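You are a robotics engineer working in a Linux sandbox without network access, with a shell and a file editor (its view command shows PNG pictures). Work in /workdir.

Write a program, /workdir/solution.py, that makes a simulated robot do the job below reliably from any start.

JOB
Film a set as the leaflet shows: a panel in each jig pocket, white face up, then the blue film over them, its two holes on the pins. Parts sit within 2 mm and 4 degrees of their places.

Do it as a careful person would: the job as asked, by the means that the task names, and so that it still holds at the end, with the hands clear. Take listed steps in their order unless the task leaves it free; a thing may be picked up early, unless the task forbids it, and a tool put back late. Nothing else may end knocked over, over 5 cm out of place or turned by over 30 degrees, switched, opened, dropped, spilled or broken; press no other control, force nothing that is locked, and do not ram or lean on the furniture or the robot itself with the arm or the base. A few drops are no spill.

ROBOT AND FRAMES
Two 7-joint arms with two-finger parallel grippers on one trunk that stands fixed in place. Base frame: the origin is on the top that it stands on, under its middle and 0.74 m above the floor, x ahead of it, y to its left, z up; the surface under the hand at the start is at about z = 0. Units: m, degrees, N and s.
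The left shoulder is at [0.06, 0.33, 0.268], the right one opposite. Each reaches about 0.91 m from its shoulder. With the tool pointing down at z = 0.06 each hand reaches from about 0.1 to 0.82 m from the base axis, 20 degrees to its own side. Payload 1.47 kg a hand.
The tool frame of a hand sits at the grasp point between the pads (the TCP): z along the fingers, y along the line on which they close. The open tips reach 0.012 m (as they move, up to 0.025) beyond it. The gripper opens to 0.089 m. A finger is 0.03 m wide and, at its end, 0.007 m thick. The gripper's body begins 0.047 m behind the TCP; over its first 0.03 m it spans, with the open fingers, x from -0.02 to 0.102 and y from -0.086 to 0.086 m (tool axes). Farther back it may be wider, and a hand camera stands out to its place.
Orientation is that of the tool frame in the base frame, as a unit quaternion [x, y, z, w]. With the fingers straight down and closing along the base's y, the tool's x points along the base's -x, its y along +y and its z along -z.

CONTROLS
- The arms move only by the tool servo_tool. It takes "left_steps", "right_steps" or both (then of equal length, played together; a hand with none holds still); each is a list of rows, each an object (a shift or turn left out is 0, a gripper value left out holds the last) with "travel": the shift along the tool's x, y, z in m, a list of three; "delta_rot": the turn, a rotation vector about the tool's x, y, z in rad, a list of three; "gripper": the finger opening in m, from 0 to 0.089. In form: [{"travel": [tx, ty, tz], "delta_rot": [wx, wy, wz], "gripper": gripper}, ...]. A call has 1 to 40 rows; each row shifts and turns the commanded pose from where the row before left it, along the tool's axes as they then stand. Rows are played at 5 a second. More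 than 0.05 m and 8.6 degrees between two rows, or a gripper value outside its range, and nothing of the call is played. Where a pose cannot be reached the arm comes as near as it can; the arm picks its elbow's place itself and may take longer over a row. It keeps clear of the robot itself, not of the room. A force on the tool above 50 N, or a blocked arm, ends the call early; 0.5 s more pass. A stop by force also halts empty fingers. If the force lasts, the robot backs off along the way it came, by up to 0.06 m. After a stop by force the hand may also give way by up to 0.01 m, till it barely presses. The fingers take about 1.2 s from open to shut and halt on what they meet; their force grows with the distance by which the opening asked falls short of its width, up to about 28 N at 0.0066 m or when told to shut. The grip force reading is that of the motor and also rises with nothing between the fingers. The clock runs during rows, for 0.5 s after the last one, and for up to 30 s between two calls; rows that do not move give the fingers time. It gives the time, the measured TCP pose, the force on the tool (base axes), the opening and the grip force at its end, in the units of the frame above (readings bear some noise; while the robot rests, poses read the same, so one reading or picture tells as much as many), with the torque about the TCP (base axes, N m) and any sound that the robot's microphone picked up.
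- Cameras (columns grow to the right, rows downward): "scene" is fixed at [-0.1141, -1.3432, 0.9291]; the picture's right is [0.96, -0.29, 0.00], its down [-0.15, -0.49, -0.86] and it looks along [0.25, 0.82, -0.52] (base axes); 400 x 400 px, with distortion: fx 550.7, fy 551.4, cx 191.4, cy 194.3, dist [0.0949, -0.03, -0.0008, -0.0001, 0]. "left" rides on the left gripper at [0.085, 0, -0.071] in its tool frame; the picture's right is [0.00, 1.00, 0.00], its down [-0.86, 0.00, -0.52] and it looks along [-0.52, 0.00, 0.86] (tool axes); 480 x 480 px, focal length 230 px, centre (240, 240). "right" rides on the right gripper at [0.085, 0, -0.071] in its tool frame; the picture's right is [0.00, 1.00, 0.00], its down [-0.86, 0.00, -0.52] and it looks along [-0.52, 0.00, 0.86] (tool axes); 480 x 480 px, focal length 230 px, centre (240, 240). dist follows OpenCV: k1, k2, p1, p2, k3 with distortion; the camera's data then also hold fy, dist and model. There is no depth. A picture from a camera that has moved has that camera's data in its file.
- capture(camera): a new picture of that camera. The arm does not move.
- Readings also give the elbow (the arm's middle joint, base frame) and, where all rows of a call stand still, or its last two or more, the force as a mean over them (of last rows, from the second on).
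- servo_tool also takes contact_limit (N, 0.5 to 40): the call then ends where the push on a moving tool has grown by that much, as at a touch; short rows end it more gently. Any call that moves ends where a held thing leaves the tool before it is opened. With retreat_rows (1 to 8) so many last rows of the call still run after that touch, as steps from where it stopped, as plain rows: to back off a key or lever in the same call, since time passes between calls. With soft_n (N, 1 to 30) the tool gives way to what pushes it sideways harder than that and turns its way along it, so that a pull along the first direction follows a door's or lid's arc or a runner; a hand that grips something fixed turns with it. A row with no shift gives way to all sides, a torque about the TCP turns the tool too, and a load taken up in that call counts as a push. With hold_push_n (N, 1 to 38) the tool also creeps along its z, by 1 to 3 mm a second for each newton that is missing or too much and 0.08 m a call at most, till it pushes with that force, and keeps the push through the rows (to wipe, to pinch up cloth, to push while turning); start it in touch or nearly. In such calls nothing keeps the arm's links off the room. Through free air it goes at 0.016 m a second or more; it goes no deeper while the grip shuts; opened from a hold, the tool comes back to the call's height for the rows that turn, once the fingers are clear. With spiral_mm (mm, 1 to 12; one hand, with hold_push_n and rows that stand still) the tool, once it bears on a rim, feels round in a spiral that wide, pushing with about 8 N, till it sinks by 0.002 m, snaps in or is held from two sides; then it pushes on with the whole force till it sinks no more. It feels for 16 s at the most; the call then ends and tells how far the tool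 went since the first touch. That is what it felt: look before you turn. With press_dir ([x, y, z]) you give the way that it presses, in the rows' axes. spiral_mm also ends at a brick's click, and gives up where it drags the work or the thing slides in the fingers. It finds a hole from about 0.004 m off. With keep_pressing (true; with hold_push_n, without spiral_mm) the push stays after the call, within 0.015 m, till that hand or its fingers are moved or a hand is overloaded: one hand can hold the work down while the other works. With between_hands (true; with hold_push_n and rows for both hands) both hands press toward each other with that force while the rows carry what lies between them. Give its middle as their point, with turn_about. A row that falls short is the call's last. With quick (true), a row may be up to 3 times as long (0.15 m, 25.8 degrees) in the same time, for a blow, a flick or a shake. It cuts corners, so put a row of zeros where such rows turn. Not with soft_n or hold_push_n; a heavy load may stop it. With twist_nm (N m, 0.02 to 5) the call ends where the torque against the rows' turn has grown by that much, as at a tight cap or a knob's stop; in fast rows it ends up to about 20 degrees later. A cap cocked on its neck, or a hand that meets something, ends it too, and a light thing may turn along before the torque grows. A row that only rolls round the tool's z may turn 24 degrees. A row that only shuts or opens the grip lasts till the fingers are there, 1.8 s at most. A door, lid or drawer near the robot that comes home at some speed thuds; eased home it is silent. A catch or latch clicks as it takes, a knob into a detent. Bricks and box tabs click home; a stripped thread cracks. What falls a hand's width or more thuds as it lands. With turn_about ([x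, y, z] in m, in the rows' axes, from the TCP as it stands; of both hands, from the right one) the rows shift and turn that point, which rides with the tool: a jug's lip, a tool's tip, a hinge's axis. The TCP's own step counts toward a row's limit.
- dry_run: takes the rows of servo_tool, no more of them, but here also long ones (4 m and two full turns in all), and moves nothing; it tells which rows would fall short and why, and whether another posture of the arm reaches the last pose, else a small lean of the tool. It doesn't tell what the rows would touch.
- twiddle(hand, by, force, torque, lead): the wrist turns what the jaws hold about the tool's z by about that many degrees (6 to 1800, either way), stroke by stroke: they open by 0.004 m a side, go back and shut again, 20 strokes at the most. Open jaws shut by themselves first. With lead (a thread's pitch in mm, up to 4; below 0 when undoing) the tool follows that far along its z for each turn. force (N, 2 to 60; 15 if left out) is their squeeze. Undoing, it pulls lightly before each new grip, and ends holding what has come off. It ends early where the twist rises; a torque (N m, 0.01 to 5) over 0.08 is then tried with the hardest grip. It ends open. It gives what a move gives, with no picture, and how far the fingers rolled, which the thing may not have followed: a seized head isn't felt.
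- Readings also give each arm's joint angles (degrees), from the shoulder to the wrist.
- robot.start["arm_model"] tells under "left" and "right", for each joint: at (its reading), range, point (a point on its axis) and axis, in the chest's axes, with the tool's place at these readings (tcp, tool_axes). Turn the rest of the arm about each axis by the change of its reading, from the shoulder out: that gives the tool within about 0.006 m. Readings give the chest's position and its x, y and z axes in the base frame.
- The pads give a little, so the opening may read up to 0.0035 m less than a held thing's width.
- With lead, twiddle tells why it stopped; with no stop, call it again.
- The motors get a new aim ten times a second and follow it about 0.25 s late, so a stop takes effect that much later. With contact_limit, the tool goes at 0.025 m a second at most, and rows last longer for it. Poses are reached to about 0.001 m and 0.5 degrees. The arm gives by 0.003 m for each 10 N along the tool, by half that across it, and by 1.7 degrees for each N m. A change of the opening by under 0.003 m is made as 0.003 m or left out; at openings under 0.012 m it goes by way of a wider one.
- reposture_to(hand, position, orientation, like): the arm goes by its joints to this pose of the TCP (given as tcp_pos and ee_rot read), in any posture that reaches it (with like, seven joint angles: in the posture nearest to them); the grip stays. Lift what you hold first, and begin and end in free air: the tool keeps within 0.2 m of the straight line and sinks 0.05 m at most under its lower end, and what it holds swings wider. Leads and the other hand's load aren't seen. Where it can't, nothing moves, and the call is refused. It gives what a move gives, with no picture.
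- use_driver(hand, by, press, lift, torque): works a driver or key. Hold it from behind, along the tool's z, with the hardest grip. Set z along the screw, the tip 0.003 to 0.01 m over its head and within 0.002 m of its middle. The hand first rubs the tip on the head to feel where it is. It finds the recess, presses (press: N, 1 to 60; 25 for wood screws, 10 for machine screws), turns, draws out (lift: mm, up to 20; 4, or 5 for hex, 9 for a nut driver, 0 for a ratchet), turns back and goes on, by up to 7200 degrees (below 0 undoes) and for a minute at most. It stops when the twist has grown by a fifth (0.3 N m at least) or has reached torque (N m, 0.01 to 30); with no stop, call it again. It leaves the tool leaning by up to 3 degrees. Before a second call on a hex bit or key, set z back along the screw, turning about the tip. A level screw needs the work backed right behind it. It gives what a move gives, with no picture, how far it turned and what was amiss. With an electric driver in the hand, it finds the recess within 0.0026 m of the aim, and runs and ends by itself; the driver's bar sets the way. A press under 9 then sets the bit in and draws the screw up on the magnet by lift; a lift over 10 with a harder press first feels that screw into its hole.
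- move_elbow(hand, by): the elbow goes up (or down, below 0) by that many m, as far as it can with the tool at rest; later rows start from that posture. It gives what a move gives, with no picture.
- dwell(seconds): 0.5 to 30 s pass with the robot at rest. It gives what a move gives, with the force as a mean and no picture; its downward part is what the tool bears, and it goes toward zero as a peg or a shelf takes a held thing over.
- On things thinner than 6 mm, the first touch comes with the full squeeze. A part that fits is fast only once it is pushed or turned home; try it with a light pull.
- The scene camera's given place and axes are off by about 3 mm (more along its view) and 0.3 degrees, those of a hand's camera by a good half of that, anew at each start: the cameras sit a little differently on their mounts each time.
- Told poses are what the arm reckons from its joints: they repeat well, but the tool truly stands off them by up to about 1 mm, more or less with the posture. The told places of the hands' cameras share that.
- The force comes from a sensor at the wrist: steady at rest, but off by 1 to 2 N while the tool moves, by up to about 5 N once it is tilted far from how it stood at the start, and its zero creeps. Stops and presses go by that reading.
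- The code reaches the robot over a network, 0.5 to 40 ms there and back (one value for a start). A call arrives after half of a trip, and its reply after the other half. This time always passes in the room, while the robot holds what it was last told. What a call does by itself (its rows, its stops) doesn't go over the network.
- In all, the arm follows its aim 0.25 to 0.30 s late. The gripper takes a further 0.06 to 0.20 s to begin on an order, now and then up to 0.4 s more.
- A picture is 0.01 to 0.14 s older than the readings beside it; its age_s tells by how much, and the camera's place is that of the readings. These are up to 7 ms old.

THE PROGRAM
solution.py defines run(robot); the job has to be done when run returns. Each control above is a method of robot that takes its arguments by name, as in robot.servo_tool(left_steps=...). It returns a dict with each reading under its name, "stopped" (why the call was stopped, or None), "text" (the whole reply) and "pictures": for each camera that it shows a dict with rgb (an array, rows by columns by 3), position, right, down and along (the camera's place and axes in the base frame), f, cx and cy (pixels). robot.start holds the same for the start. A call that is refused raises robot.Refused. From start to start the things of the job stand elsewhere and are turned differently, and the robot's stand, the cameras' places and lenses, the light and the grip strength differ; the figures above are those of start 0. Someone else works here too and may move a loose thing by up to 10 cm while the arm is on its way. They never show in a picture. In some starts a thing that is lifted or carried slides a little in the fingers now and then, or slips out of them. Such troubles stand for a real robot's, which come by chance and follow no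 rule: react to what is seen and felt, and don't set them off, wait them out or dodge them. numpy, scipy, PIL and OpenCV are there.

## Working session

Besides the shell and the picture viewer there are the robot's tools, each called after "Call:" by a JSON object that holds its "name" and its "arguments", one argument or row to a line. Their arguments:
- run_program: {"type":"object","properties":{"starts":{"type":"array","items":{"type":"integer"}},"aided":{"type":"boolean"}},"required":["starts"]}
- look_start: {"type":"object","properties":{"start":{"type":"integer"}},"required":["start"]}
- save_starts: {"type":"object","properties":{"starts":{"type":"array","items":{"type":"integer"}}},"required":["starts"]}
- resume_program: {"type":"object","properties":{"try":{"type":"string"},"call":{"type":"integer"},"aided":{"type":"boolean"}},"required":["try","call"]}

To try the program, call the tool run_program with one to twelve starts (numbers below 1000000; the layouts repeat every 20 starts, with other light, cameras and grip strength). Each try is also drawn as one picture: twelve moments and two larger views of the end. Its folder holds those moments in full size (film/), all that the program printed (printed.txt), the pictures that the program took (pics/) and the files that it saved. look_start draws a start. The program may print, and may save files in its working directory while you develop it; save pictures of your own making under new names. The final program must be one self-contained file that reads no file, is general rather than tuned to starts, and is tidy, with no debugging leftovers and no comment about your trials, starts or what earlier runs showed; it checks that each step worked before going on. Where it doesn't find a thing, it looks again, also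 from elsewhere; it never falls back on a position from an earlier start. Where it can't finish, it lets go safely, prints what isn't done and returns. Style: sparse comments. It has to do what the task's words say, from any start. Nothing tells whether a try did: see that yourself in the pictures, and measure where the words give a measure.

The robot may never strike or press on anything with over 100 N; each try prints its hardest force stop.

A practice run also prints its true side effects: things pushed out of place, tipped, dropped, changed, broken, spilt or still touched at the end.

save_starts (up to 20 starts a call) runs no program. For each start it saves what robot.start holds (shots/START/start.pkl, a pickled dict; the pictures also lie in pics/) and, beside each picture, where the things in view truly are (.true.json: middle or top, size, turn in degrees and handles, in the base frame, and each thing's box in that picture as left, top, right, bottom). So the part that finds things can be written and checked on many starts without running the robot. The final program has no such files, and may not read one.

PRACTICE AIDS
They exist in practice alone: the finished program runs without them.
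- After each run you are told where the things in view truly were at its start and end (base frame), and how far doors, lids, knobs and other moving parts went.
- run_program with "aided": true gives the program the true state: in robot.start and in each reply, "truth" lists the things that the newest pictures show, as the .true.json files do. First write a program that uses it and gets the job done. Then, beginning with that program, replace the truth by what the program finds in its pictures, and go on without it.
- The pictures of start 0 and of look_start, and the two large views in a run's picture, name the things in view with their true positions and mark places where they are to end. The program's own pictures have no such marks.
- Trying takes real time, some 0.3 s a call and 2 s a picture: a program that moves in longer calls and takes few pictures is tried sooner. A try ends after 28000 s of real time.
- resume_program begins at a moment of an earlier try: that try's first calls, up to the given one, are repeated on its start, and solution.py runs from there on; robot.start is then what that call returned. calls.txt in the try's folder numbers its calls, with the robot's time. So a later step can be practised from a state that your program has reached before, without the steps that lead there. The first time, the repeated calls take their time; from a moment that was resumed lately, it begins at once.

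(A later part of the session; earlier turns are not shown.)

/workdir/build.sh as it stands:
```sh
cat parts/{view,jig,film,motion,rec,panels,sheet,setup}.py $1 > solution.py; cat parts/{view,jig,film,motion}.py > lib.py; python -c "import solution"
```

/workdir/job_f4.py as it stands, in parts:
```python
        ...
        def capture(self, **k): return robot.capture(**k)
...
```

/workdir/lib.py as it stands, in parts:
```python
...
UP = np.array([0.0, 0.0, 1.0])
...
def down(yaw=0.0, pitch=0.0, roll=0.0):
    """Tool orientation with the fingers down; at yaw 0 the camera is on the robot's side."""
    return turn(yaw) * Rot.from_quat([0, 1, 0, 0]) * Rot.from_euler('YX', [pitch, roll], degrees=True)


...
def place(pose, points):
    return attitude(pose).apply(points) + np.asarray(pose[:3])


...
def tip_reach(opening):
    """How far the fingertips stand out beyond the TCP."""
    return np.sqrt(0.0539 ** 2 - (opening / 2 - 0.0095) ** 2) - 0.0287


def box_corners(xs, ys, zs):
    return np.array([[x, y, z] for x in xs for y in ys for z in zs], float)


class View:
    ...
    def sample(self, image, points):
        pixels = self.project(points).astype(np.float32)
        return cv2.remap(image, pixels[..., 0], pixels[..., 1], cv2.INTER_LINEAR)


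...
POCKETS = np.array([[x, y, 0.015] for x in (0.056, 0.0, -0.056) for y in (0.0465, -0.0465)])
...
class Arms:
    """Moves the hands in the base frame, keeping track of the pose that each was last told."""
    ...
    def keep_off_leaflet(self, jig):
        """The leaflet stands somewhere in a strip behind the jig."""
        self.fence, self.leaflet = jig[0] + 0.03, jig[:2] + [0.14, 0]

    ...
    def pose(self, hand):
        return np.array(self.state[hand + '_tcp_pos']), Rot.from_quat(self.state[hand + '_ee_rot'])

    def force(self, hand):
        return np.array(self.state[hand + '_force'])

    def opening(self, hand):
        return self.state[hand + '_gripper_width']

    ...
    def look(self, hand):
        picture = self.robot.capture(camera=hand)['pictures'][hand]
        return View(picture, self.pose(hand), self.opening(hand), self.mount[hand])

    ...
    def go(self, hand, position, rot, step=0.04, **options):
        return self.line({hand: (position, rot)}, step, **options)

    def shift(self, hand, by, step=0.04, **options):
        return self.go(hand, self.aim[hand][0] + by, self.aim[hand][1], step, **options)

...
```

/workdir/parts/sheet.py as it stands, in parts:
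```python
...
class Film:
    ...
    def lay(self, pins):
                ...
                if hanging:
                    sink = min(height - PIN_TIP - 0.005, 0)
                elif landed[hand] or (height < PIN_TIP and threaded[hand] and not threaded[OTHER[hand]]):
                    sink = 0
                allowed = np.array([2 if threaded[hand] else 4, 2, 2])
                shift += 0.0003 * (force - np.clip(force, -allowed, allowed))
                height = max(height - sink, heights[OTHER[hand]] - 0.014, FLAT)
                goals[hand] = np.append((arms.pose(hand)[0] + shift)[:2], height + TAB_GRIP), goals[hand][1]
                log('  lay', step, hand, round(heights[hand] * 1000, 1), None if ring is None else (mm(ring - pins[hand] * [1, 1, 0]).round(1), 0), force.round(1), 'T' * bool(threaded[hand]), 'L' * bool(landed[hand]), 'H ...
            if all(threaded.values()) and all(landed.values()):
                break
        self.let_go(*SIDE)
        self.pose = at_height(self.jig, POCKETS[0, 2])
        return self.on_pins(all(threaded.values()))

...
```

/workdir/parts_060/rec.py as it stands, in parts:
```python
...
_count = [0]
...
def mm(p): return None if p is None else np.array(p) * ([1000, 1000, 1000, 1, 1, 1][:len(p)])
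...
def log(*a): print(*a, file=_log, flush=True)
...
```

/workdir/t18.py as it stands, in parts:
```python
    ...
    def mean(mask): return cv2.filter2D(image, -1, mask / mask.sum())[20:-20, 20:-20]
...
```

View /workdir/v/a.png

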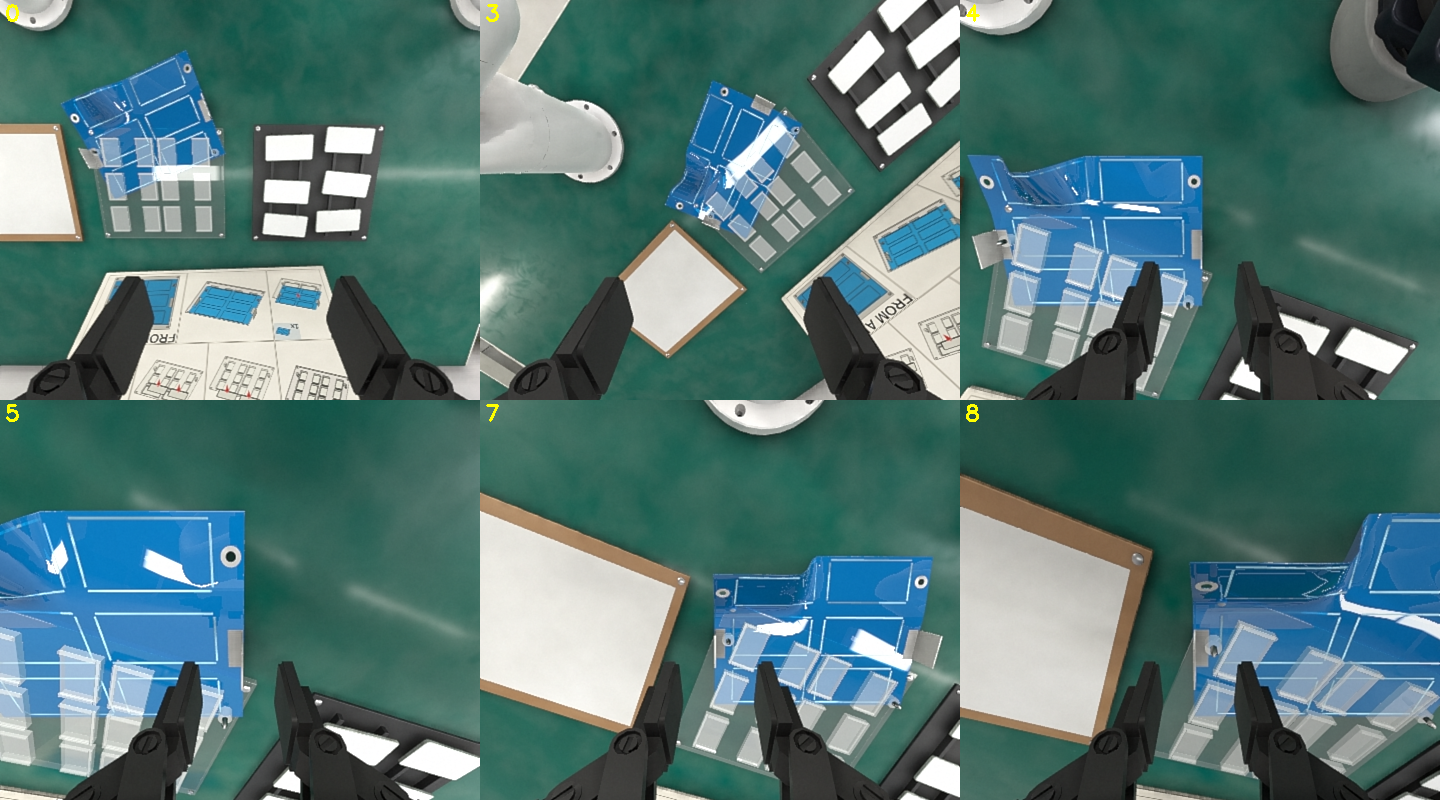

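```bash
cd /workdir; rm -rf parts_063; cp -r parts parts_063; python clean.py; python -c "import solution"; sed -n '/^    def see_ring/,$p' solution.py; grep -n "#" solution.py | cut -c1-140
```

```text
unused {'_', '__init__', 'run'}
lay {'step'}
1283 lines; []
leftovers []
    def see_ring(self, hand, droop):
        """The ring beside a held tab, or None. Its size gives its height only roughly, so the pin's tip bounds that."""
        view = self.arms.look(hand)
        for sag in (droop, 0.0, 0.02):
            from_tab = HOLE * [1, SIDE[hand], 1] - [0, SIDE[hand] * FILM[1], TAB_GRIP + sag]
            ring = fit_ring(view, view.tcp + turn(heading(view.rot)).apply(from_tab))
            if ring is not None:
                highest = max(view.tcp[2] - TAB_GRIP - 0.012, PIN_TIP)
                return np.append(view.on_plane(view.project(ring), min(ring[2], highest))[:2], ring[2])
        return None

    def lay(self, pins):
        """Lowers the film step by step, steering each ring onto its pin, and lets go. True if it then lies on both."""
        arms = self.arms
        goals = both_tabs(at_height(self.jig, 0.06), SPAN)
        idle = {hand: arms.force(hand) for hand in SIDE}
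        droop, threaded, landed = dict.fromkeys(SIDE, 0.015), dict.fromkeys(SIDE, False), {}
        aims, nudges = dict(pins), {hand: itertools.cycle(NUDGES) for hand in SIDE}
        for step in range(36):
            arms.settle(goals, 0.0004, 3)
            if not self.keeps_hold():
                return False
            heights = {hand: goals[hand][0][2] - TAB_GRIP for hand in SIDE}
            for hand, height in heights.items():
                force, shift, sink = arms.force(hand) - idle[hand], np.zeros(3), 0.002
                borne = force[2] > 2.2
                landed[hand] = borne or height < FLAT + 0.0005
                ring = self.see_ring(hand, droop[hand])
                if ring is not None:
                    threaded[hand] = ring[2] < PIN_TIP - 0.0015 and np.linalg.norm((ring - pins[hand])[:2]) < 0.0028
                hanging = not threaded[hand] and (borne or (ring is not None and height < PIN_TIP - 0.005))
                if hanging:
                    aim = pins[hand] + next(nudges[hand])
                    shift, aims[hand] = aim - aims[hand], aim
                if ring is not None:
                    most = 0.0025 if ring[2] < PIN_TIP + 0.005 else 0.015
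                    off = np.clip(ring - aims[hand], -most, most) * [1, 1, 0]
                    shift, droop[hand] = -off * (0.5 if threaded[hand] else 1), height - ring[2]
                    gap = min(ring[2], height - 0.01) - PIN_TIP
                    sink = max(gap - 0.006, 0.003 if np.linalg.norm(off) < 0.0018 else 0.001)
                if hanging:
                    sink = min(height - PIN_TIP - 0.005, 0)
                elif landed[hand] or (height < PIN_TIP and threaded[hand] and not threaded[OTHER[hand]]):
                    sink = 0
                allowed = np.array([2 if threaded[hand] else 4, 2, 2])
                shift += 0.0003 * (force - np.clip(force, -allowed, allowed))
                height = max(height - sink, heights[OTHER[hand]] - 0.014, FLAT)
                goals[hand] = np.append((arms.pose(hand)[0] + shift)[:2], height + TAB_GRIP), goals[hand][1]
            if all(threaded.values()) and all(landed.values()):
                break
        self.let_go(*SIDE)
        self.pose = at_height(self.jig, POCKETS[0, 2])
        return self.on_pins(all(threaded.values()))

    def on_pins(self, threaded):
        """True if the film covers the jig with both rings down; a ring that isn't made out counts as last seen."""
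        self.arms.park('right')
        self.arms.rise('left', 0.1)
        offs = {1: [], -1: []}
        for offset, yaw in (((-0.01, 0), 0), ((-0.04, 0), 20), ((-0.03, 0.02), 45), ((-0.03, -0.03), 30)):
            view = self.arms.look_down('left', self.jig[:2] + offset, 0.17, yaw, 10)
            if mosaic([view], Grid(self.pose, FILM, 0.004), lambda view: view.blue)[0].mean() < 0.35:
                return False
            for side, seen in offs.items():
                pin = place(self.jig, HOLE * [1, side, 1] + [0, 0, 0.0155])
                ring = fit_ring(view, pin)
                if ring is not None:
                    seen.append(np.linalg.norm(view.on_plane(view.project(ring), pin[2]) - pin))
            if all(seen and min(seen) < 0.0022 for seen in offs.values()):
                return True
        return all(min(seen) < 0.0022 if seen else threaded for seen in offs.values())

    def nearly_on(self):
        return np.linalg.norm((self.pose - self.jig)[:2]) < 0.015 and abs(wrap(self.pose[3] - self.jig[3])) < 8

    def make_ready(self, panels_in):
        """Gets the film off the jig and, if there is room, to where both hands can take it. True if it was moved."""
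        for moves in range(5):
            self.locate()
            if panels_in and self.nearly_on():
                return moves > 0
            on_jig = self.covers_jig(self.pose)
            if self.strain_of_both(self.pose) < (8 if self.tried else 6) and not on_jig:
                return moves > 0
            plan = self.plan_move((1, -1), True)
            if not panels_in and plan[2][1] > self.jig[1]:
                if not on_jig:
                    return moves > 0
                plan = self.plan_move((-1,), False)
            self.move(*plan)
        raise Unfinished('the film could not be laid out beside the jig')


def find_jig(arms):
    for spot, yaw in (((0.32, -0.03), 0), ((0.32, -0.15), 45), ((0.32, 0.1), 45)):
        score, jig = spot_jig(arms.look_down('left', spot, 0.42, yaw, 15))
        if score > 0.45:
            return jig
    raise Unfinished('the jig was not found')


def calibrate(arms, hand, jig):
    """Sets a camera's mount from two views of the jig at different turns of the hand, and gives the jig's pose."""
    axes, fits, reaches = [], [], (0.007, 0.004, 0.002)
    for yaw in (90, 0, 50, 110, -15):
        view = arms.look_down(hand, jig[:2] + [0.02, 0], 0.18, SIDE[hand] * yaw, 15)
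        fit = fit_jig(view, jig, reaches)
        if fit is None:
            fit = fit_jig(view, spot_jig(view)[1], reaches)
        if fit is not None and np.linalg.norm(fit[:2] - jig[:2]) < 0.025:
            axes.append(view.axes)
            fits.append(fit)
        if len(fits) > 1 and np.ptp(axes, axis=0).max() > 0.5:
            break
    else:
        raise Unfinished('the jig is not clearly seen')
    terms = np.concatenate([np.hstack([np.eye(3)[:, :2], -a.T]) for a in axes])
    solution = np.linalg.lstsq(terms, np.concatenate([fit[:3] for fit in fits]), rcond=None)[0]
    arms.mount[hand] += solution[2:]
    return np.array([*solution[:2], 0, np.mean([fit[3] for fit in fits])])


def find_pin(arms, hand, jig):
    """Where a hand's camera has its pin from the pose in which that hand will hold the film."""
    position, rot = both_tabs(jig + [0, 0, 0.04, 0], SPAN)[hand]
    arms.swing(hand, position + UP * 0.04, rot, near=-150)
    arms.settle({hand: (position, rot)}, 0.001, 2)
    seen = fit_jig(arms.look(hand), jig)
    return place(jig if seen is None else seen, HOLE * [1, SIDE[hand], 1])


def prepare(arms):
    """Finds the jig, clears it of the film and measures it with both cameras. Gives the film and the pins' places."""
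    for hand in SIDE:
        arms.rise(hand, CLEAR + 0.02)
    for hand in SIDE:
        arms.park(hand)
    jig = find_jig(arms)
    arms.keep_off_leaflet(jig)
    film = Film(arms, jig)
    film.make_ready(panels_in=False)
    pins = {}
    for hand in ('right', 'left'):
        arms.park(OTHER[hand])
        film.jig = calibrate(arms, hand, film.jig)
        pins[hand] = find_pin(arms, hand, film.jig)
    return film, pins


def cover(panels, film, pins):
    """Puts the film on, checking the panels again whenever it has been carried past them."""
    for attempt in range(5):
        moved = film.make_ready(panels_in=True)
        if (moved or attempt) and not film.nearly_on() and panels.fill():
            film.make_ready(panels_in=True)
        if film.lift() and film.lay(pins):
            return
    raise Unfinished('it could not be brought onto them')


def run(robot):
    arms = Arms(robot)
    missing = 'the panels are not all seated and the film is not on the pins'
    try:
        film, pins = prepare(arms)
        panels = Panels(arms, film.jig)
        panels.fill()
        missing = 'the film is not on the pins'
        cover(panels, film, pins)
        print('Done: six panels are seated and the film lies on both pins.')
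    except (Unfinished, robot.Refused, ValueError, cv2.error) as reason:
        print(f'Not done: {missing} ({reason}).')
        arms.put_down()
    for hand in SIDE:
        arms.park(hand)
151:# The jig: x runs away from the robot, z from the table. Each pocket is two lipped blocks.
291:# The film: it has the jig's axes when it lies right, with a tab and a hole at each end.
296:FLAP = np.array([0.008, -0.0055, 0.0])  # from a tab's foot to the middle of its grey flap on the film
416:    open_tones = np.sort(tones, axis=0)[2:]  # a pin can hide two sectors
444:FLANGE = 0.247  # from the TCP back to the wrist
446:CLEAR = 0.31  # a hand this high passes over everything on the table
657:# Tilted, so that only the fingers' corners dip: they fit the gap in a pocket's side.
661:# Only for fetching a panel from a place that no side grip reaches.
856:TAB_GRIP = 0.029  # the TCP over the film's face when it holds a tab
857:SPAN = 0.2105  # from TCP to TCP with the film taut
859:NUDGES = 0.0012 * np.array([[-1, 0, 0], [1, 0, 0], [0, 1, 0], [0, -1, 0]])  # for a ring that hangs on its pin's tip
860:FLAT = 0.013  # with its tabs' feet this low the film lies on the panels
861:LOW = 0.08  # at this height the drooping sides of the spread film clear the pins
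862:HIGH = 0.2  # and at this height it clears them even if it hangs from one tab
863:CARRY = 0.19  # no higher over the table: the further it falls, the harder it sticks
864:SIDE_BY_SIDE = 0.27  # the tray lies so far to the jig's left, the board so far to its right
```

```bash
cd /workdir; sed -i "s/for step in range(36):/for _ in range(36):/; s/log('  lay', step, /log('  lay', _, /" parts/sheet.py; python clean.py; python -c "import solution"; cp solution.py final_a.py
```

```text
unused {'run', '_', '__init__'}
1283 lines; []
leftovers []
```

Call:
{"name": "run_program", "arguments": {
  "starts": [84,85,86,87,88,89,90,91,92,93,94,95]
}}

```text
start 84: the program ran to its end; ended at 570 s after 457 calls; force stops 0; side effects: none; picture: runs/064_start84/film.png
truly, at the start (base frame, m): framed light panel middle [0.425, 0.45, 0.014], turned -96.0 degrees; framed light panel middle [0.411, 0.349, 0.014], turned -98.0 degrees; framed light panel middle [0.346, 0.447, 0.014], turned -84.0 degrees; framed light panel middle [0.35, 0.346, 0.014], turned -91.0 degrees; framed light panel middle [0.283, 0.452, 0.014], turned -88.0 degrees; framed light panel middle [0.271, 0.354, 0.014], turned -90.0 degrees; blue tabbed film middle [0.194, -0.142, 0.015], turned -103.0 degrees; filming leaflet middle [0.576, 0.062, 0.133], turned -90.0 degrees
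truly, at the end (base frame, m): blue tabbed film middle [0.351, 0.13, 0.028], turned -90.0 degrees
Done: six panels are seated and the film lies on both pins.

start 85: the program ran to its end; ended at 378 s after 311 calls; force stops 0; side effects: none; picture: runs/064_start85/film.png
truly, at the start (base frame, m): framed light panel middle [0.408, 0.147, 0.014], turned -89.0 degrees; framed light panel middle [0.409, 0.052, 0.014], turned -92.0 degrees; framed light panel middle [0.349, 0.153, 0.014], turned -92.0 degrees; framed light panel middle [0.35, 0.046, 0.014], turned -91.0 degrees; framed light panel middle [0.283, 0.152, 0.014], turned -88.0 degrees; framed light panel middle [0.284, 0.055, 0.014], turned -86.0 degrees; blue tabbed film middle [0.171, -0.493, 0.017], turned -10.0 degrees; filming leaflet middle [0.582, -0.263, 0.133], turned -92.0 degrees
truly, at the end (base frame, m): blue tabbed film middle [0.351, -0.17, 0.028], turned -90.0 degrees
Done: six panels are seated and the film lies on both pins.

start 86: the program ran to its end; ended at 394 s after 348 calls; force stops 0; side effects: none; picture: runs/064_start86/film.png
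truly, at the start (base frame, m): framed light panel middle [0.411, 0.292, 0.014], turned -91.0 degrees; framed light panel middle [0.417, 0.199, 0.014], turned -90.0 degrees; framed light panel middle [0.347, 0.299, 0.014], turned -87.0 degrees; framed light panel middle [0.357, 0.197, 0.014], turned -92.0 degrees; framed light panel middle [0.274, 0.298, 0.014], turned -91.0 degrees; framed light panel middle [0.282, 0.197, 0.014], turned -90.0 degrees; blue tabbed film middle [0.522, -0.535, 0.013], turned -73.0 degrees; filming leaflet middle [0.584, -0.137, 0.133], turned -89.0 degrees
truly, at the end (base frame, m): blue tabbed film middle [0.351, -0.02, 0.028], turned -90.0 degrees
Done: six panels are seated and the film lies on both pins.

start 87: the program ran to its end; ended at 361 s after 296 calls; force stops 0; side effects: none; picture: runs/064_start87/film.png
truly, at the start (base frame, m): framed light panel middle [0.423, 0.449, 0.014], turned -89.0 degrees; framed light panel middle [0.414, 0.356, 0.014], turned -87.0 degrees; framed light panel middle [0.349, 0.452, 0.014], turned -92.0 degrees; framed light panel middle [0.35, 0.346, 0.014], turned -91.0 degrees; framed light panel middle [0.283, 0.452, 0.014], turned -88.0 degrees; framed light panel middle [0.279, 0.351, 0.014], turned -93.0 degrees; blue tabbed film middle [0.595, -0.35, 0.013], turned 155.0 degrees; filming leaflet middle [0.616, 0.171, 0.133], turned -92.0 degrees
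truly, at the end (base frame, m): blue tabbed film middle [0.351, 0.13, 0.028], turned -90.0 degrees
Done: six panels are seated and the film lies on both pins.

start 88: the program ran to its end; ended at 474 s after 419 calls; force stops 0; side effects: none; picture: runs/064_start88/film.png
truly, at the start (base frame, m): framed light panel middle [0.369, 0.101, 0.014], turned -90.0 degrees; framed light panel middle [0.367, -0.001, 0.014], turned -90.0 degrees; framed light panel middle [0.299, 0.102, 0.014], turned -92.0 degrees; framed light panel middle [0.3, -0.004, 0.014], turned -91.0 degrees; framed light panel middle [0.236, 0.096, 0.014], turned -89.0 degrees; framed light panel middle [0.232, -0.003, 0.014], turned -90.0 degrees; blue tabbed film middle [0.022, -0.554, 0.013], turned 149.0 degrees; filming leaflet middle [0.521, -0.139, 0.133], turned -90.0 degrees
truly, at the end (base frame, m): blue tabbed film middle [0.3, -0.22, 0.028], turned -90.0 degrees
Done: six panels are seated and the film lies on both pins.

start 89: the program ran to its end; ended at 530 s after 443 calls; force stops 0; side effects: none; picture: runs/064_start89/film.png
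truly, at the start (base frame, m): framed light panel middle [0.359, 0.245, 0.014], turned -92.0 degrees; framed light panel middle [0.367, 0.149, 0.014], turned -90.0 degrees; framed light panel middle [0.299, 0.252, 0.014], turned -92.0 degrees; framed light panel middle [0.296, 0.153, 0.014], turned -87.0 degrees; framed light panel middle [0.228, 0.252, 0.014], turned -92.0 degrees; framed light panel middle [0.232, 0.147, 0.014], turned -90.0 degrees; blue tabbed film middle [0.554, -0.449, 0.013], turned -154.0 degrees; filming leaflet middle [0.575, -0.023, 0.133], turned -92.0 degrees
truly, at the end (base frame, m): blue tabbed film middle [0.3, -0.07, 0.028], turned -90.0 degrees
Done: six panels are seated and the film lies on both pins.

start 90: the program ran to its end; ended at 431 s after 351 calls; force stops 0; side effects: none; picture: runs/064_start90/film.png
truly, at the start (base frame, m): framed light panel middle [0.369, 0.201, 0.014], turned -90.0 degrees; framed light panel middle [0.364, 0.105, 0.014], turned -83.0 degrees; framed light panel middle [0.292, 0.2, 0.014], turned -90.0 degrees; framed light panel middle [0.305, 0.102, 0.014], turned -86.0 degrees; framed light panel middle [0.228, 0.203, 0.014], turned -89.0 degrees; framed light panel middle [0.246, 0.106, 0.014], turned -92.0 degrees; filming leaflet middle [0.533, -0.071, 0.133], turned -95.0 degrees
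truly, at the end (base frame, m): blue tabbed film middle [0.3, -0.12, 0.028], turned -90.0 degrees
Done: six panels are seated and the film lies on both pins.

start 91: the program ran to its end; ended at 497 s after 360 calls; force stops 0; side effects: none; picture: runs/064_start91/film.png
truly, at the start (base frame, m): framed light panel middle [0.418, 0.351, 0.014], turned -90.0 degrees; framed light panel middle [0.415, 0.253, 0.014], turned -94.0 degrees; framed light panel middle [0.349, 0.353, 0.014], turned -92.0 degrees; framed light panel middle [0.35, 0.246, 0.014], turned -91.0 degrees; framed light panel middle [0.277, 0.343, 0.014], turned -84.0 degrees; framed light panel middle [0.282, 0.247, 0.014], turned -90.0 degrees; blue tabbed film middle [0.56, -0.441, 0.013], turned -44.0 degrees; filming leaflet middle [0.573, 0.041, 0.133], turned -91.0 degrees
truly, at the end (base frame, m): framed light panel middle [0.294, -0.016, 0.014], turned -90.0 degrees; framed light panel middle [0.406, 0.077, 0.014], turned -90.0 degrees; framed light panel middle [0.35, -0.017, 0.014], turned -90.0 degrees; framed light panel middle [0.406, -0.016, 0.014], turned -90.0 degrees; framed light panel middle [0.294, 0.076, 0.014], turned -90.0 degrees; blue tabbed film middle [0.354, -0.238, 0.021], turned -102.0 degrees
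Not done: the film is not on the pins (1 of the pockets could not be filled).

start 92: the program ran to its end; ended at 371 s after 308 calls; force stops 0; side effects: none; picture: runs/064_start92/film.png
truly, at the start (base frame, m): framed light panel middle [0.419, 0.151, 0.014], turned -90.0 degrees; framed light panel middle [0.425, 0.051, 0.014], turned -85.0 degrees; framed light panel middle [0.359, 0.145, 0.014], turned -88.0 degrees; framed light panel middle [0.343, 0.047, 0.014], turned -91.0 degrees; framed light panel middle [0.295, 0.147, 0.014], turned -92.0 degrees; framed light panel middle [0.282, 0.047, 0.014], turned -90.0 degrees; blue tabbed film middle [0.166, -0.55, 0.013], turned -71.0 degrees; filming leaflet middle [0.586, -0.151, 0.133], turned -95.0 degrees
truly, at the end (base frame, m): blue tabbed film middle [0.351, -0.17, 0.028], turned -90.0 degrees
Done: six panels are seated and the film lies on both pins.

start 93: the program ran to its end; ended at 353 s after 296 calls; force stops 0; side effects: none; picture: runs/064_start93/film.png
truly, at the start (base frame, m): framed light panel middle [0.419, 0.351, 0.014], turned -90.0 degrees; framed light panel middle [0.429, 0.249, 0.014], turned -91.0 degrees; framed light panel middle [0.349, 0.352, 0.014], turned -92.0 degrees; framed light panel middle [0.348, 0.253, 0.014], turned -92.0 degrees; framed light panel middle [0.283, 0.352, 0.014], turned -88.0 degrees; framed light panel middle [0.278, 0.255, 0.014], turned -97.0 degrees; blue tabbed film middle [0.222, -0.357, 0.015], turned 95.0 degrees; filming leaflet middle [0.574, 0.011, 0.133], turned -89.0 degrees
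truly, at the end (base frame, m): blue tabbed film middle [0.351, 0.03, 0.029], turned -90.0 degrees
Done: six panels are seated and the film lies on both pins.

start 94: the program ran to its end; ended at 466 s after 406 calls; force stops 0; side effects: none; picture: runs/064_start94/film.png
truly, at the start (base frame, m): framed light panel middle [0.319, 0.295, 0.014], turned -86.0 degrees; framed light panel middle [0.317, 0.199, 0.014], turned -90.0 degrees; framed light panel middle [0.253, 0.297, 0.014], turned -91.0 degrees; framed light panel middle [0.255, 0.199, 0.014], turned -86.0 degrees; framed light panel middle [0.19, 0.298, 0.014], turned -90.0 degrees; framed light panel middle [0.185, 0.196, 0.014], turned -91.0 degrees; blue tabbed film middle [0.409, -0.361, 0.016], turned -7.0 degrees; filming leaflet middle [0.487, 0.015, 0.133], turned -91.0 degrees
truly, at the end (base frame, m): blue tabbed film middle [0.251, -0.02, 0.028], turned -90.0 degrees
Done: six panels are seated and the film lies on both pins.

start 95: the program ran to its end; ended at 521 s after 427 calls; force stops 0; side effects: none; picture: runs/064_start95/film.png
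truly, at the start (base frame, m): framed light panel middle [0.419, 0.251, 0.014], turned -90.0 degrees; framed light panel middle [0.415, 0.155, 0.014], turned -88.0 degrees; framed light panel middle [0.349, 0.253, 0.014], turned -92.0 degrees; framed light panel middle [0.349, 0.152, 0.014], turned -95.0 degrees; framed light panel middle [0.283, 0.252, 0.014], turned -88.0 degrees; framed light panel middle [0.288, 0.148, 0.014], turned -90.0 degrees; blue tabbed film middle [0.465, -0.599, 0.013], turned -2.0 degrees; filming leaflet middle [0.596, -0.095, 0.133], turned -89.0 degrees
truly, at the end (base frame, m): blue tabbed film middle [0.35, -0.071, 0.028], turned -90.0 degrees
Done: six panels are seated and the film lies on both pins.
```

```bash
cd /workdir; d=runs/064_start91; wc -l $d/calls.txt; grep -n -i "left the tool\|stopped" $d/calls.txt | cut -c1-200 | head; sed -n '250,275p' $d/calls.txt | cut -c1-140; ls $d/pics/*.png | tail -40 | xargs -n1 basename | tr '\n' ' '
```

```text
360 runs/064_start91/calls.txt
250 344.9 s servo_tool
251 346.6 s move_elbow
252 349.2 s servo_tool
253 349.2 s capture
254 351.7 s servo_tool
255 352.6 s move_elbow
256 354.7 s servo_tool
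257 359.3 s servo_tool
258 360.9 s servo_tool
259 360.9 s capture
260 362.2 s servo_tool
261 362.2 s capture
262 363.0 s servo_tool
263 365.8 s servo_tool
264 366.5 s servo_tool
265 367.9 s servo_tool
266 370.7 s servo_tool
267 372.2 s servo_tool
268 372.2 s capture
269 373.4 s servo_tool
270 373.4 s capture
271 374.3 s servo_tool
272 377.1 s servo_tool
273 377.8 s servo_tool
274 379.6 s servo_tool
275 380.4 s servo_tool
170_left.png 174_left.png 181_left.png 186_left.png 191_left.png 193_left.png 200_left.png 203_left.png 205_left.png 209_left.png 214_left.png 220_left.png 224_left.png 229_left.png 233_left.png 240_left.png 242_left.png 246_left.png 251_left.png 257_left.png 259_left.png 264_left.png 268_left.png 275_left.png 277_left.png 281_left.png 284_left.png 290_right.png 296_left.png 298_left.png 306_right.png 308_right.png 341_left.png 381_right.png 385_left.png 387_left.png 389_left.png 391_left.png 393_left.png 395_left.png 
```

View /workdir/runs/064_start91/film.png

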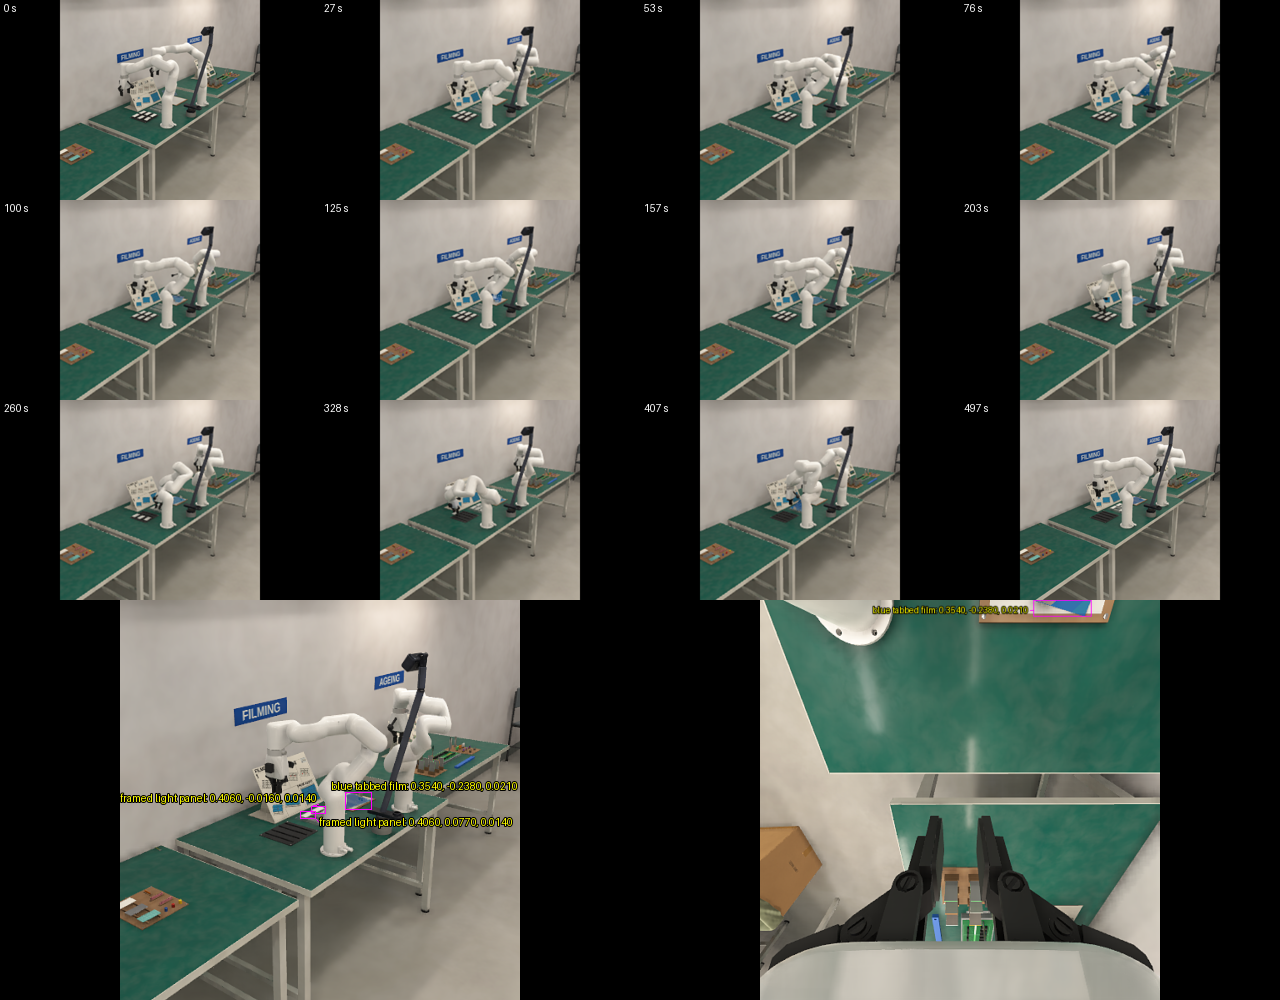

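```bash
cd /workdir; d=runs/064_start91; sed -n '276,312p' $d/calls.txt | tr '\n' ';'; python - <<'EOF'
import cv2, numpy as np
d='runs/064_start91/pics/'
ims=[cv2.imread(d+n+'.png')[:400] for n in '284_left 341_left 381_right 385_left 395_left 308_right'.split()]
cv2.imwrite('v/a.png', np.vstack([np.hstack(ims[:3]), np.hstack(ims[3:])]))
EOF
```

```text
276 381.1 s servo_tool;277 381.9 s servo_tool;278 382.6 s servo_tool;279 383.4 s servo_tool;280 384.1 s servo_tool;281 384.9 s servo_tool;282 385.7 s servo_tool;283 386.4 s servo_tool;284 387.3 s servo_tool;285 388.1 s servo_tool;286 388.8 s servo_tool;287 389.6 s servo_tool;288 390.3 s servo_tool;289 391.1 s servo_tool;290 391.9 s servo_tool;291 392.6 s servo_tool;292 394.2 s servo_tool;293 396.1 s servo_tool;294 399.8 s servo_tool;295 401.7 s servo_tool;296 403.1 s servo_tool;297 404.5 s servo_tool;298 405.8 s servo_tool;299 406.8 s servo_tool;300 414.7 s servo_tool;301 414.8 s capture;302 415.7 s servo_tool;303 421.3 s servo_tool;304 422.6 s move_elbow;305 423.4 s servo_tool;306 424.1 s servo_tool;307 424.9 s servo_tool;308 425.7 s servo_tool;309 426.4 s servo_tool;310 427.2 s servo_tool;311 427.9 s servo_tool;312 428.7 s servo_tool;
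```

View /workdir/v/a.png

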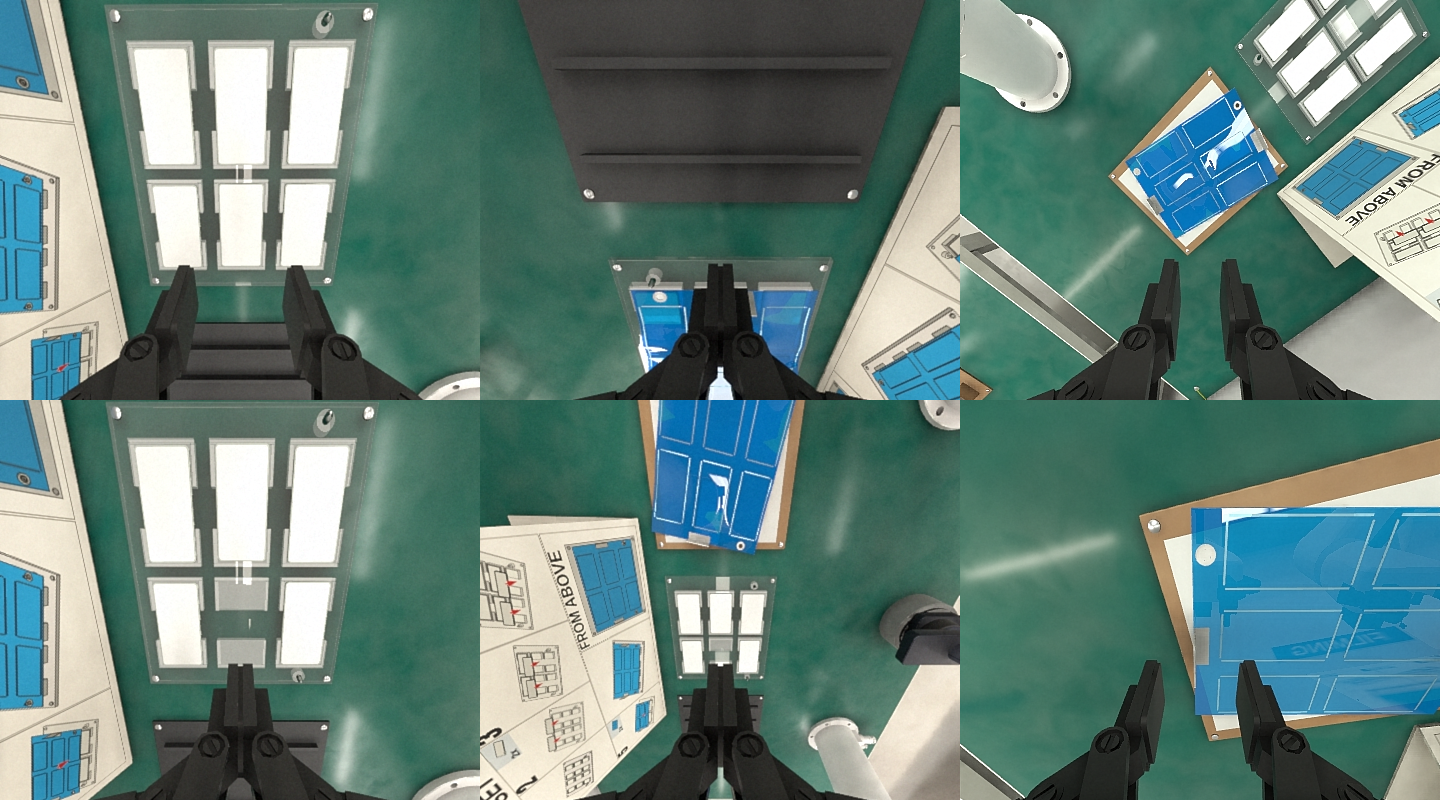

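```bash
cd /workdir; cat job_h4.py job_h5.py job_v.py; grep -n "film edge" runs/*/log.txt runs/*/printed.txt | grep log.txt | cut -c1-120
```

```text
def truth(robot, hand, show=True):
    r = robot.capture(camera=hand)
    _count[0] += 1
    cv2.imwrite(f'p{_count[0]:02d}.png', r['pictures'][hand]['rgb'][:, :, ::-1])
    t = r.get('truth')
    t = t['things'] if isinstance(t, dict) and 'things' in t else t
    log('   p%02d' % _count[0], [(x['name'][:1], *(np.array(x['centre']) * 1000).round().astype(int).tolist()) for x in t if 'leaf' not in x['name']])


def begin(robot):
    arms = Arms(robot)
    arms.mount, jig, pins = pickle.load(open('/workdir/runs/022_start18/state.pkl', 'rb'))
    arms.keep_off_leaflet(jig)
    return arms, jig, pins, Film(arms, jig)


def run(robot):
    arms = Arms(robot)
    if arms.opening('right') > 0.01:
        p, rot = arms.pose('right')
        arms.settle({'right': (np.array([p[0], p[1], 0.030]), rot)}, 0.001, 2)
        arms.grip({'right': 0.0})
    log(mm(arms.pose('right')[0]), arms.force('right'), arms.opening('right'))
    r = robot.capture(camera='right')
    t = r['truth']; t = t['things'] if isinstance(t, dict) else t
    c = [x for x in t if 'blue' in x['name']][0]['centre']
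    s = np.sign(arms.pose('right')[1].inv().apply(np.array(c) - arms.pose('right')[0])[1])
    out = []
    for k in range(16):
        arms.state = robot.servo_tool(right_steps=[{'travel': [0, s * 0.001 * (k > 1), -0.004]}])
        f = arms.pose('right')[1].inv().apply(arms.force('right'))
        out.append(f'{arms.pose("right")[0][2] * 1000:.0f}:{s * f[1]:.0f},{f[2]:.0f}')
    print(' '.join(out))


def truth(robot, hand, show=True):
    r = robot.capture(camera=hand)
    _count[0] += 1
    cv2.imwrite(f'p{_count[0]:02d}.png', r['pictures'][hand]['rgb'][:, :, ::-1])
    t = r.get('truth')
    t = t['things'] if isinstance(t, dict) and 'things' in t else t
    log('   p%02d' % _count[0], [(x['name'][:1], *(np.array(x['centre']) * 1000).round().astype(int).tolist()) for x in t if 'leaf' not in x['name']])


def begin(robot):
    arms = Arms(robot)
    arms.mount, jig, pins = pickle.load(open('/workdir/runs/022_start18/state.pkl', 'rb'))
    arms.keep_off_leaflet(jig)
    return arms, jig, pins, Film(arms, jig)


def run(robot):
    arms, jig, pins, film = begin(robot)
    h, free = PARAM
    arms.line(both_tabs(jig + [0, 0, h, 0], SPAN - 0.005))
    arms.grip({free: 0.02})
    film.let_go(free)
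    film.peel_off_panel(OTHER[free])
    arms.rise(OTHER[free], CLEAR)
    truth(robot, free)


def run(robot):
    arms = Arms(robot)
    jig = find_jig_quick = np.array([0.3, -0.07, 0, 0]) if PARAM == 49 else np.array([0.35, 0.13, 0, 0])
    arms.keep_off_leaflet(jig)
    arms.grip({'left': 0.089})
    seen = {}
    for off, h, yaw, pitch in (((0, 0), 0.2, 0, 10), ((-0.03, 0), 0.12, 0, -25), ((0, 0.05), 0.11, -90, -25), ((0, 0.0), 0.14, 90, 45)):
        try:
            arms.look_down('left', jig[:2] + off, h, yaw, pitch)
        except robot.Refused as e:
            print(e)
        t = robot.capture(camera='left').get('truth')
        t = t['things'] if isinstance(t, dict) and 'things' in t else t
        print([(x['name'][:1], *(np.array(x['centre']) * 1000).round(1).tolist(), x.get('yaw')) for x in t if 'leaf' not in x['name']])
        arms.rise('left', 0.2)
PARAM = 49
runs/036_start18/log.txt:2:  film edge 0.07599999999999997 held at [350.5 -65.7 128.8]
runs/037_start18/log.txt:2:  film edge 0.048999999999999946 held at [ 350.7 -271.   173.4]
runs/038_start18/log.txt:2:  film edge -0.10000000000000019 held at [351.1 -65.8 199.2]
runs/039_start18/log.txt:2:  film edge 0.06999999999999997 held at [351.5 -65.4 129.3]
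runs/040_start18/log.txt:2:  film edge 0.05299999999999995 held at [ 350.3 -271.2  153.1]
runs/060_start68/log.txt:272:  film edge 0.107 held at [ 295.  -117.7   75.4]
```

```bash
cd /workdir; cat > job_k1.py <<'EOF'


def truth(robot, hand):
    r = robot.capture(camera=hand)
    _count[0] += 1
    cv2.imwrite(f'p{_count[0]:02d}.png', r['pictures'][hand]['rgb'][:, :, ::-1])
    t = r.get('truth')
    t = t['things'] if isinstance(t, dict) and 'things' in t else t
    log('   p%02d' % _count[0], [(x['name'][:1], *(np.array(x['centre']) * 1000).round().astype(int).tolist()) for x in t if 'leaf' not in x['name']])


def run(robot):
    arms = Arms(robot)
    jig = np.array([0.35, 0.03, 0, 0])
    arms.keep_off_leaflet(jig)
    hand, free, side = 'right', 'left', 1
    yaw = jig[3] - side * 90
    log(mm(arms.pose(hand)[0]), arms.force(hand), mm(arms.pose(free)[0]))

    def tip_at(y, z, x=0.0):
        return place(jig, [x, side * y, POCKETS[0, 2] + z + tip_reach(0)])

    view = arms.look(free)
    ys = np.arange(0.11, -0.01, -0.001)
    lines = place(jig, box_corners((-0.036, -0.028, 0.03, 0.038), side * ys, [POCKETS[0, 2]])).reshape(4, -1, 3)
    edge = ys[(view.sample(view.blue, lines).mean(axis=0) > 0.4).argmax()]
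    log('edge', edge)
    y = min(edge - 0.018, 0.075)
    arms.go(free, tip_at(y, 0.05), down(yaw))
    truth(robot, free)
    arms.go(free, tip_at(y, 0.012), down(yaw), 0.01)
    arms.go(free, tip_at(y, -0.003), down(yaw), 0.001, contact_limit=1.0)
    log('press', mm(arms.pose(free)[0] - tip_at(y, 0)), arms.force(free))
    arms.shift(free, UP * PARAM)
    log('hover', mm(arms.pose(free)[0] - tip_at(y, 0)), arms.force(free))
    start, goal = arms.aim[hand][0], place(jig, [0, -side * 0.12, 0.2])
    for t in np.linspace(0, 1, 26)[1:]:
        ok = arms.go(hand, start + t * (goal - start), arms.aim[hand][1], 0.005, contact_limit=25)
        log('  pull', mm(arms.pose(hand)[0]), arms.force(hand), arms.force(free), arms.opening(hand))
        if not ok or np.linalg.norm(arms.force(hand)) > 32: break
    truth(robot, free)
    arms.go(free, tip_at(y, 0.03), down(yaw), 0.005)
    arms.go(free, tip_at(0.17, 0.08), down(yaw))
    truth(robot, free)
    arms.shift(hand, UP * 0.05)
    truth(robot, free)
PARAM = 0.001
EOF
bash build.sh job_k1.py
```

```text
(no output)
```

Call:
{"name": "resume_program", "arguments": {
  "try": "064_start91",
  "call": 301,
  "aided": true
}}

```text
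start 91: the program ran to its end; ended at 439 s after 29 calls; force stops 1, the hardest at 50 N; side effects: fs film is still touched; picture: runs/065_start91/film.png
truly, at the start (base frame, m): framed light panel middle [0.418, 0.351, 0.014], turned -90.0 degrees; framed light panel middle [0.415, 0.253, 0.014], turned -94.0 degrees; framed light panel middle [0.349, 0.353, 0.014], turned -92.0 degrees; framed light panel middle [0.35, 0.246, 0.014], turned -91.0 degrees; framed light panel middle [0.277, 0.343, 0.014], turned -84.0 degrees; framed light panel middle [0.282, 0.247, 0.014], turned -90.0 degrees; blue tabbed film middle [0.56, -0.441, 0.013], turned -44.0 degrees; filming leaflet middle [0.573, 0.041, 0.133], turned -91.0 degrees
truly, at the end (base frame, m): framed light panel middle [0.294, -0.016, 0.014], turned -90.0 degrees; framed light panel middle [0.407, 0.076, 0.014], turned -90.0 degrees; framed light panel middle [0.35, -0.016, 0.014], turned -90.0 degrees; framed light panel middle [0.406, -0.016, 0.014], turned -90.0 degrees; framed light panel middle [0.293, 0.076, 0.014], turned -90.0 degrees; blue tabbed film middle [0.356, -0.034, 0.112], turned -125.0 degrees; filming leaflet middle [0.573, 0.041, 0.133], turned -91.0 degrees
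  [short] right [350.48 -78.37 137.78] 4.2 0.4  [24.6, -8.7, 16.6, 142.6, 3.4, 45.5, -141.1]
  [short] right [350.45 -79.06 141.44] 4.8 0.5  [24.6, -9.2, 16.6, 142.6, 3.5, 46.0, -141.2]
  [short] right [350.42 -79.74 145.1 ] 5.6 0.5  [24.7, -9.5, 16.6, 142.4, 3.6, 46.5, -141.2]
  [short] right [350.39 -80.42 148.76] 6.8 0.5  [24.7, -10.0, 16.6, 142.2, 3.6, 47.1, -141.2]
```

```bash
cd /workdir; grep -v "short" runs/065_start91/log.txt | cut -c1-170; python - <<'EOF'
import cv2, numpy as np, glob
ims=[cv2.imread(f)[:400] for f in sorted(glob.glob('runs/065_start91/p0*.png'))]
cv2.imwrite('v/a.png', np.vstack([np.hstack(ims[:2]), np.hstack(ims[2:4])]))
EOF
```

```text
[350.7 -72.9 108.5] [ 0.  -0.3 -0.3] [350.1 170.3  90.2]
  [view] v000_left_run t=415
edge 0.08599999999999998
   p02 [('f', 294, -16, 14), ('f', 406, 77, 14), ('f', 350, -16, 14), ('f', 406, -16, 14), ('f', 294, 76, 14), ('f', 350, 77, 14), ('b', 353, 22, 58)]
press [0.2  0.4  0.54] [0.  0.  0.6]
hover [0.   0.1  1.34] [-0.2  0.   0.4]
  pull [351.2 -73.9 112.7] [-0.5 -0.4 -0.4] [-0.1  0.   0.1] 0.0008
  pull [350.  -74.1 115.7] [-0.4 -0.1 -0.8] [-0.1  0.1  0.1] 0.0008
  pull [351.  -74.8 119.1] [-0.4 -0.2 -0.7] [-0.1 -0.2  0.3] 0.0008
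  pull [350.1 -74.8 122.6] [ 0.3  2.  -2.1] [-0.8 -2.4  1.6] 0.0008
  pull [349.8 -75.3 125.7] [ 0.6  4.2 -3.8] [-1.1 -4.6  3.5] 0.0011
  pull [350.1 -75.1 129.6] [ 0.8  6.6 -5.8] [-1.2 -7.1  5.2] 0.0011
  pull [350.  -74.7 132.9] [ 1.1  8.2 -7.2] [-1.2 -8.6  6.7] 0.0011
  pull [350.  -75.3 135. ] [ 1.8  9.8 -9.1] [ -1.7 -10.2   8.6] 0.0011
  pull [349.5 -75.8 138.1] [  2.1  12.3 -11.3] [ -2.1 -12.6  10.7] 0.0015
  pull [349.4 -75.9 141.1] [  2.   13.9 -12.9] [ -2.3 -14.3  12.3] 0.0015
  pull [348.8 -75.6 144.3] [  2.6  15.5 -15.1] [ -2.8 -15.9  14.3] 0.0021
  pull [348.4 -75.9 146.7] [  2.5  16.7 -16.7] [ -2.7 -17.1  15.7] 0.0021
  pull [348.4 -77.1 149.9] [  2.5  17.4 -16.9] [ -2.7 -17.4  17.3] 0.0021
  pull [347.9 -77.3 153.2] [  2.6  18.6 -18.2] [ -3.1 -18.5  19.4] 0.0021
  pull [347.3 -77.5 156.7] [  2.5  20.1 -19.8] [ -3.2 -19.4  21.7] 0.0025
  pull [347.6 -78.3 159.6] [  2.9  21.2 -21. ] [ -3.3 -20.4  23.7] 0.0029
  [stop] stopped in row 1 (left hand): the force on the tool passed its limit at 50 N (the readings are from after the stop); the commanded pose is now the measured one
  pull [349.2 -82.2 166.5] [-0.1  0.4 -0.6] [-0.4  1.2  1.6] 0.0008
   p03 [('f', 294, -16, 14), ('f', 407, 76, 14), ('f', 350, -16, 14), ('f', 406, -16, 14), ('f', 293, 76, 14), ('f', 355, 48, 42), ('b', 356, 17, 82)]
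   p04 [('f', 294, -16, 14), ('f', 407, 76, 14), ('f', 350, -16, 14), ('f', 406, -16, 14), ('f', 293, 76, 14), ('f', 355, 40, 33), ('b', 354, 11, 83)]
   p05 [('f', 294, -16, 14), ('f', 407, 76, 14), ('f', 350, -16, 14), ('f', 406, -16, 14), ('f', 293, 76, 14), ('f', 356, -18, 57), ('b', 356, -34, 112)]
```

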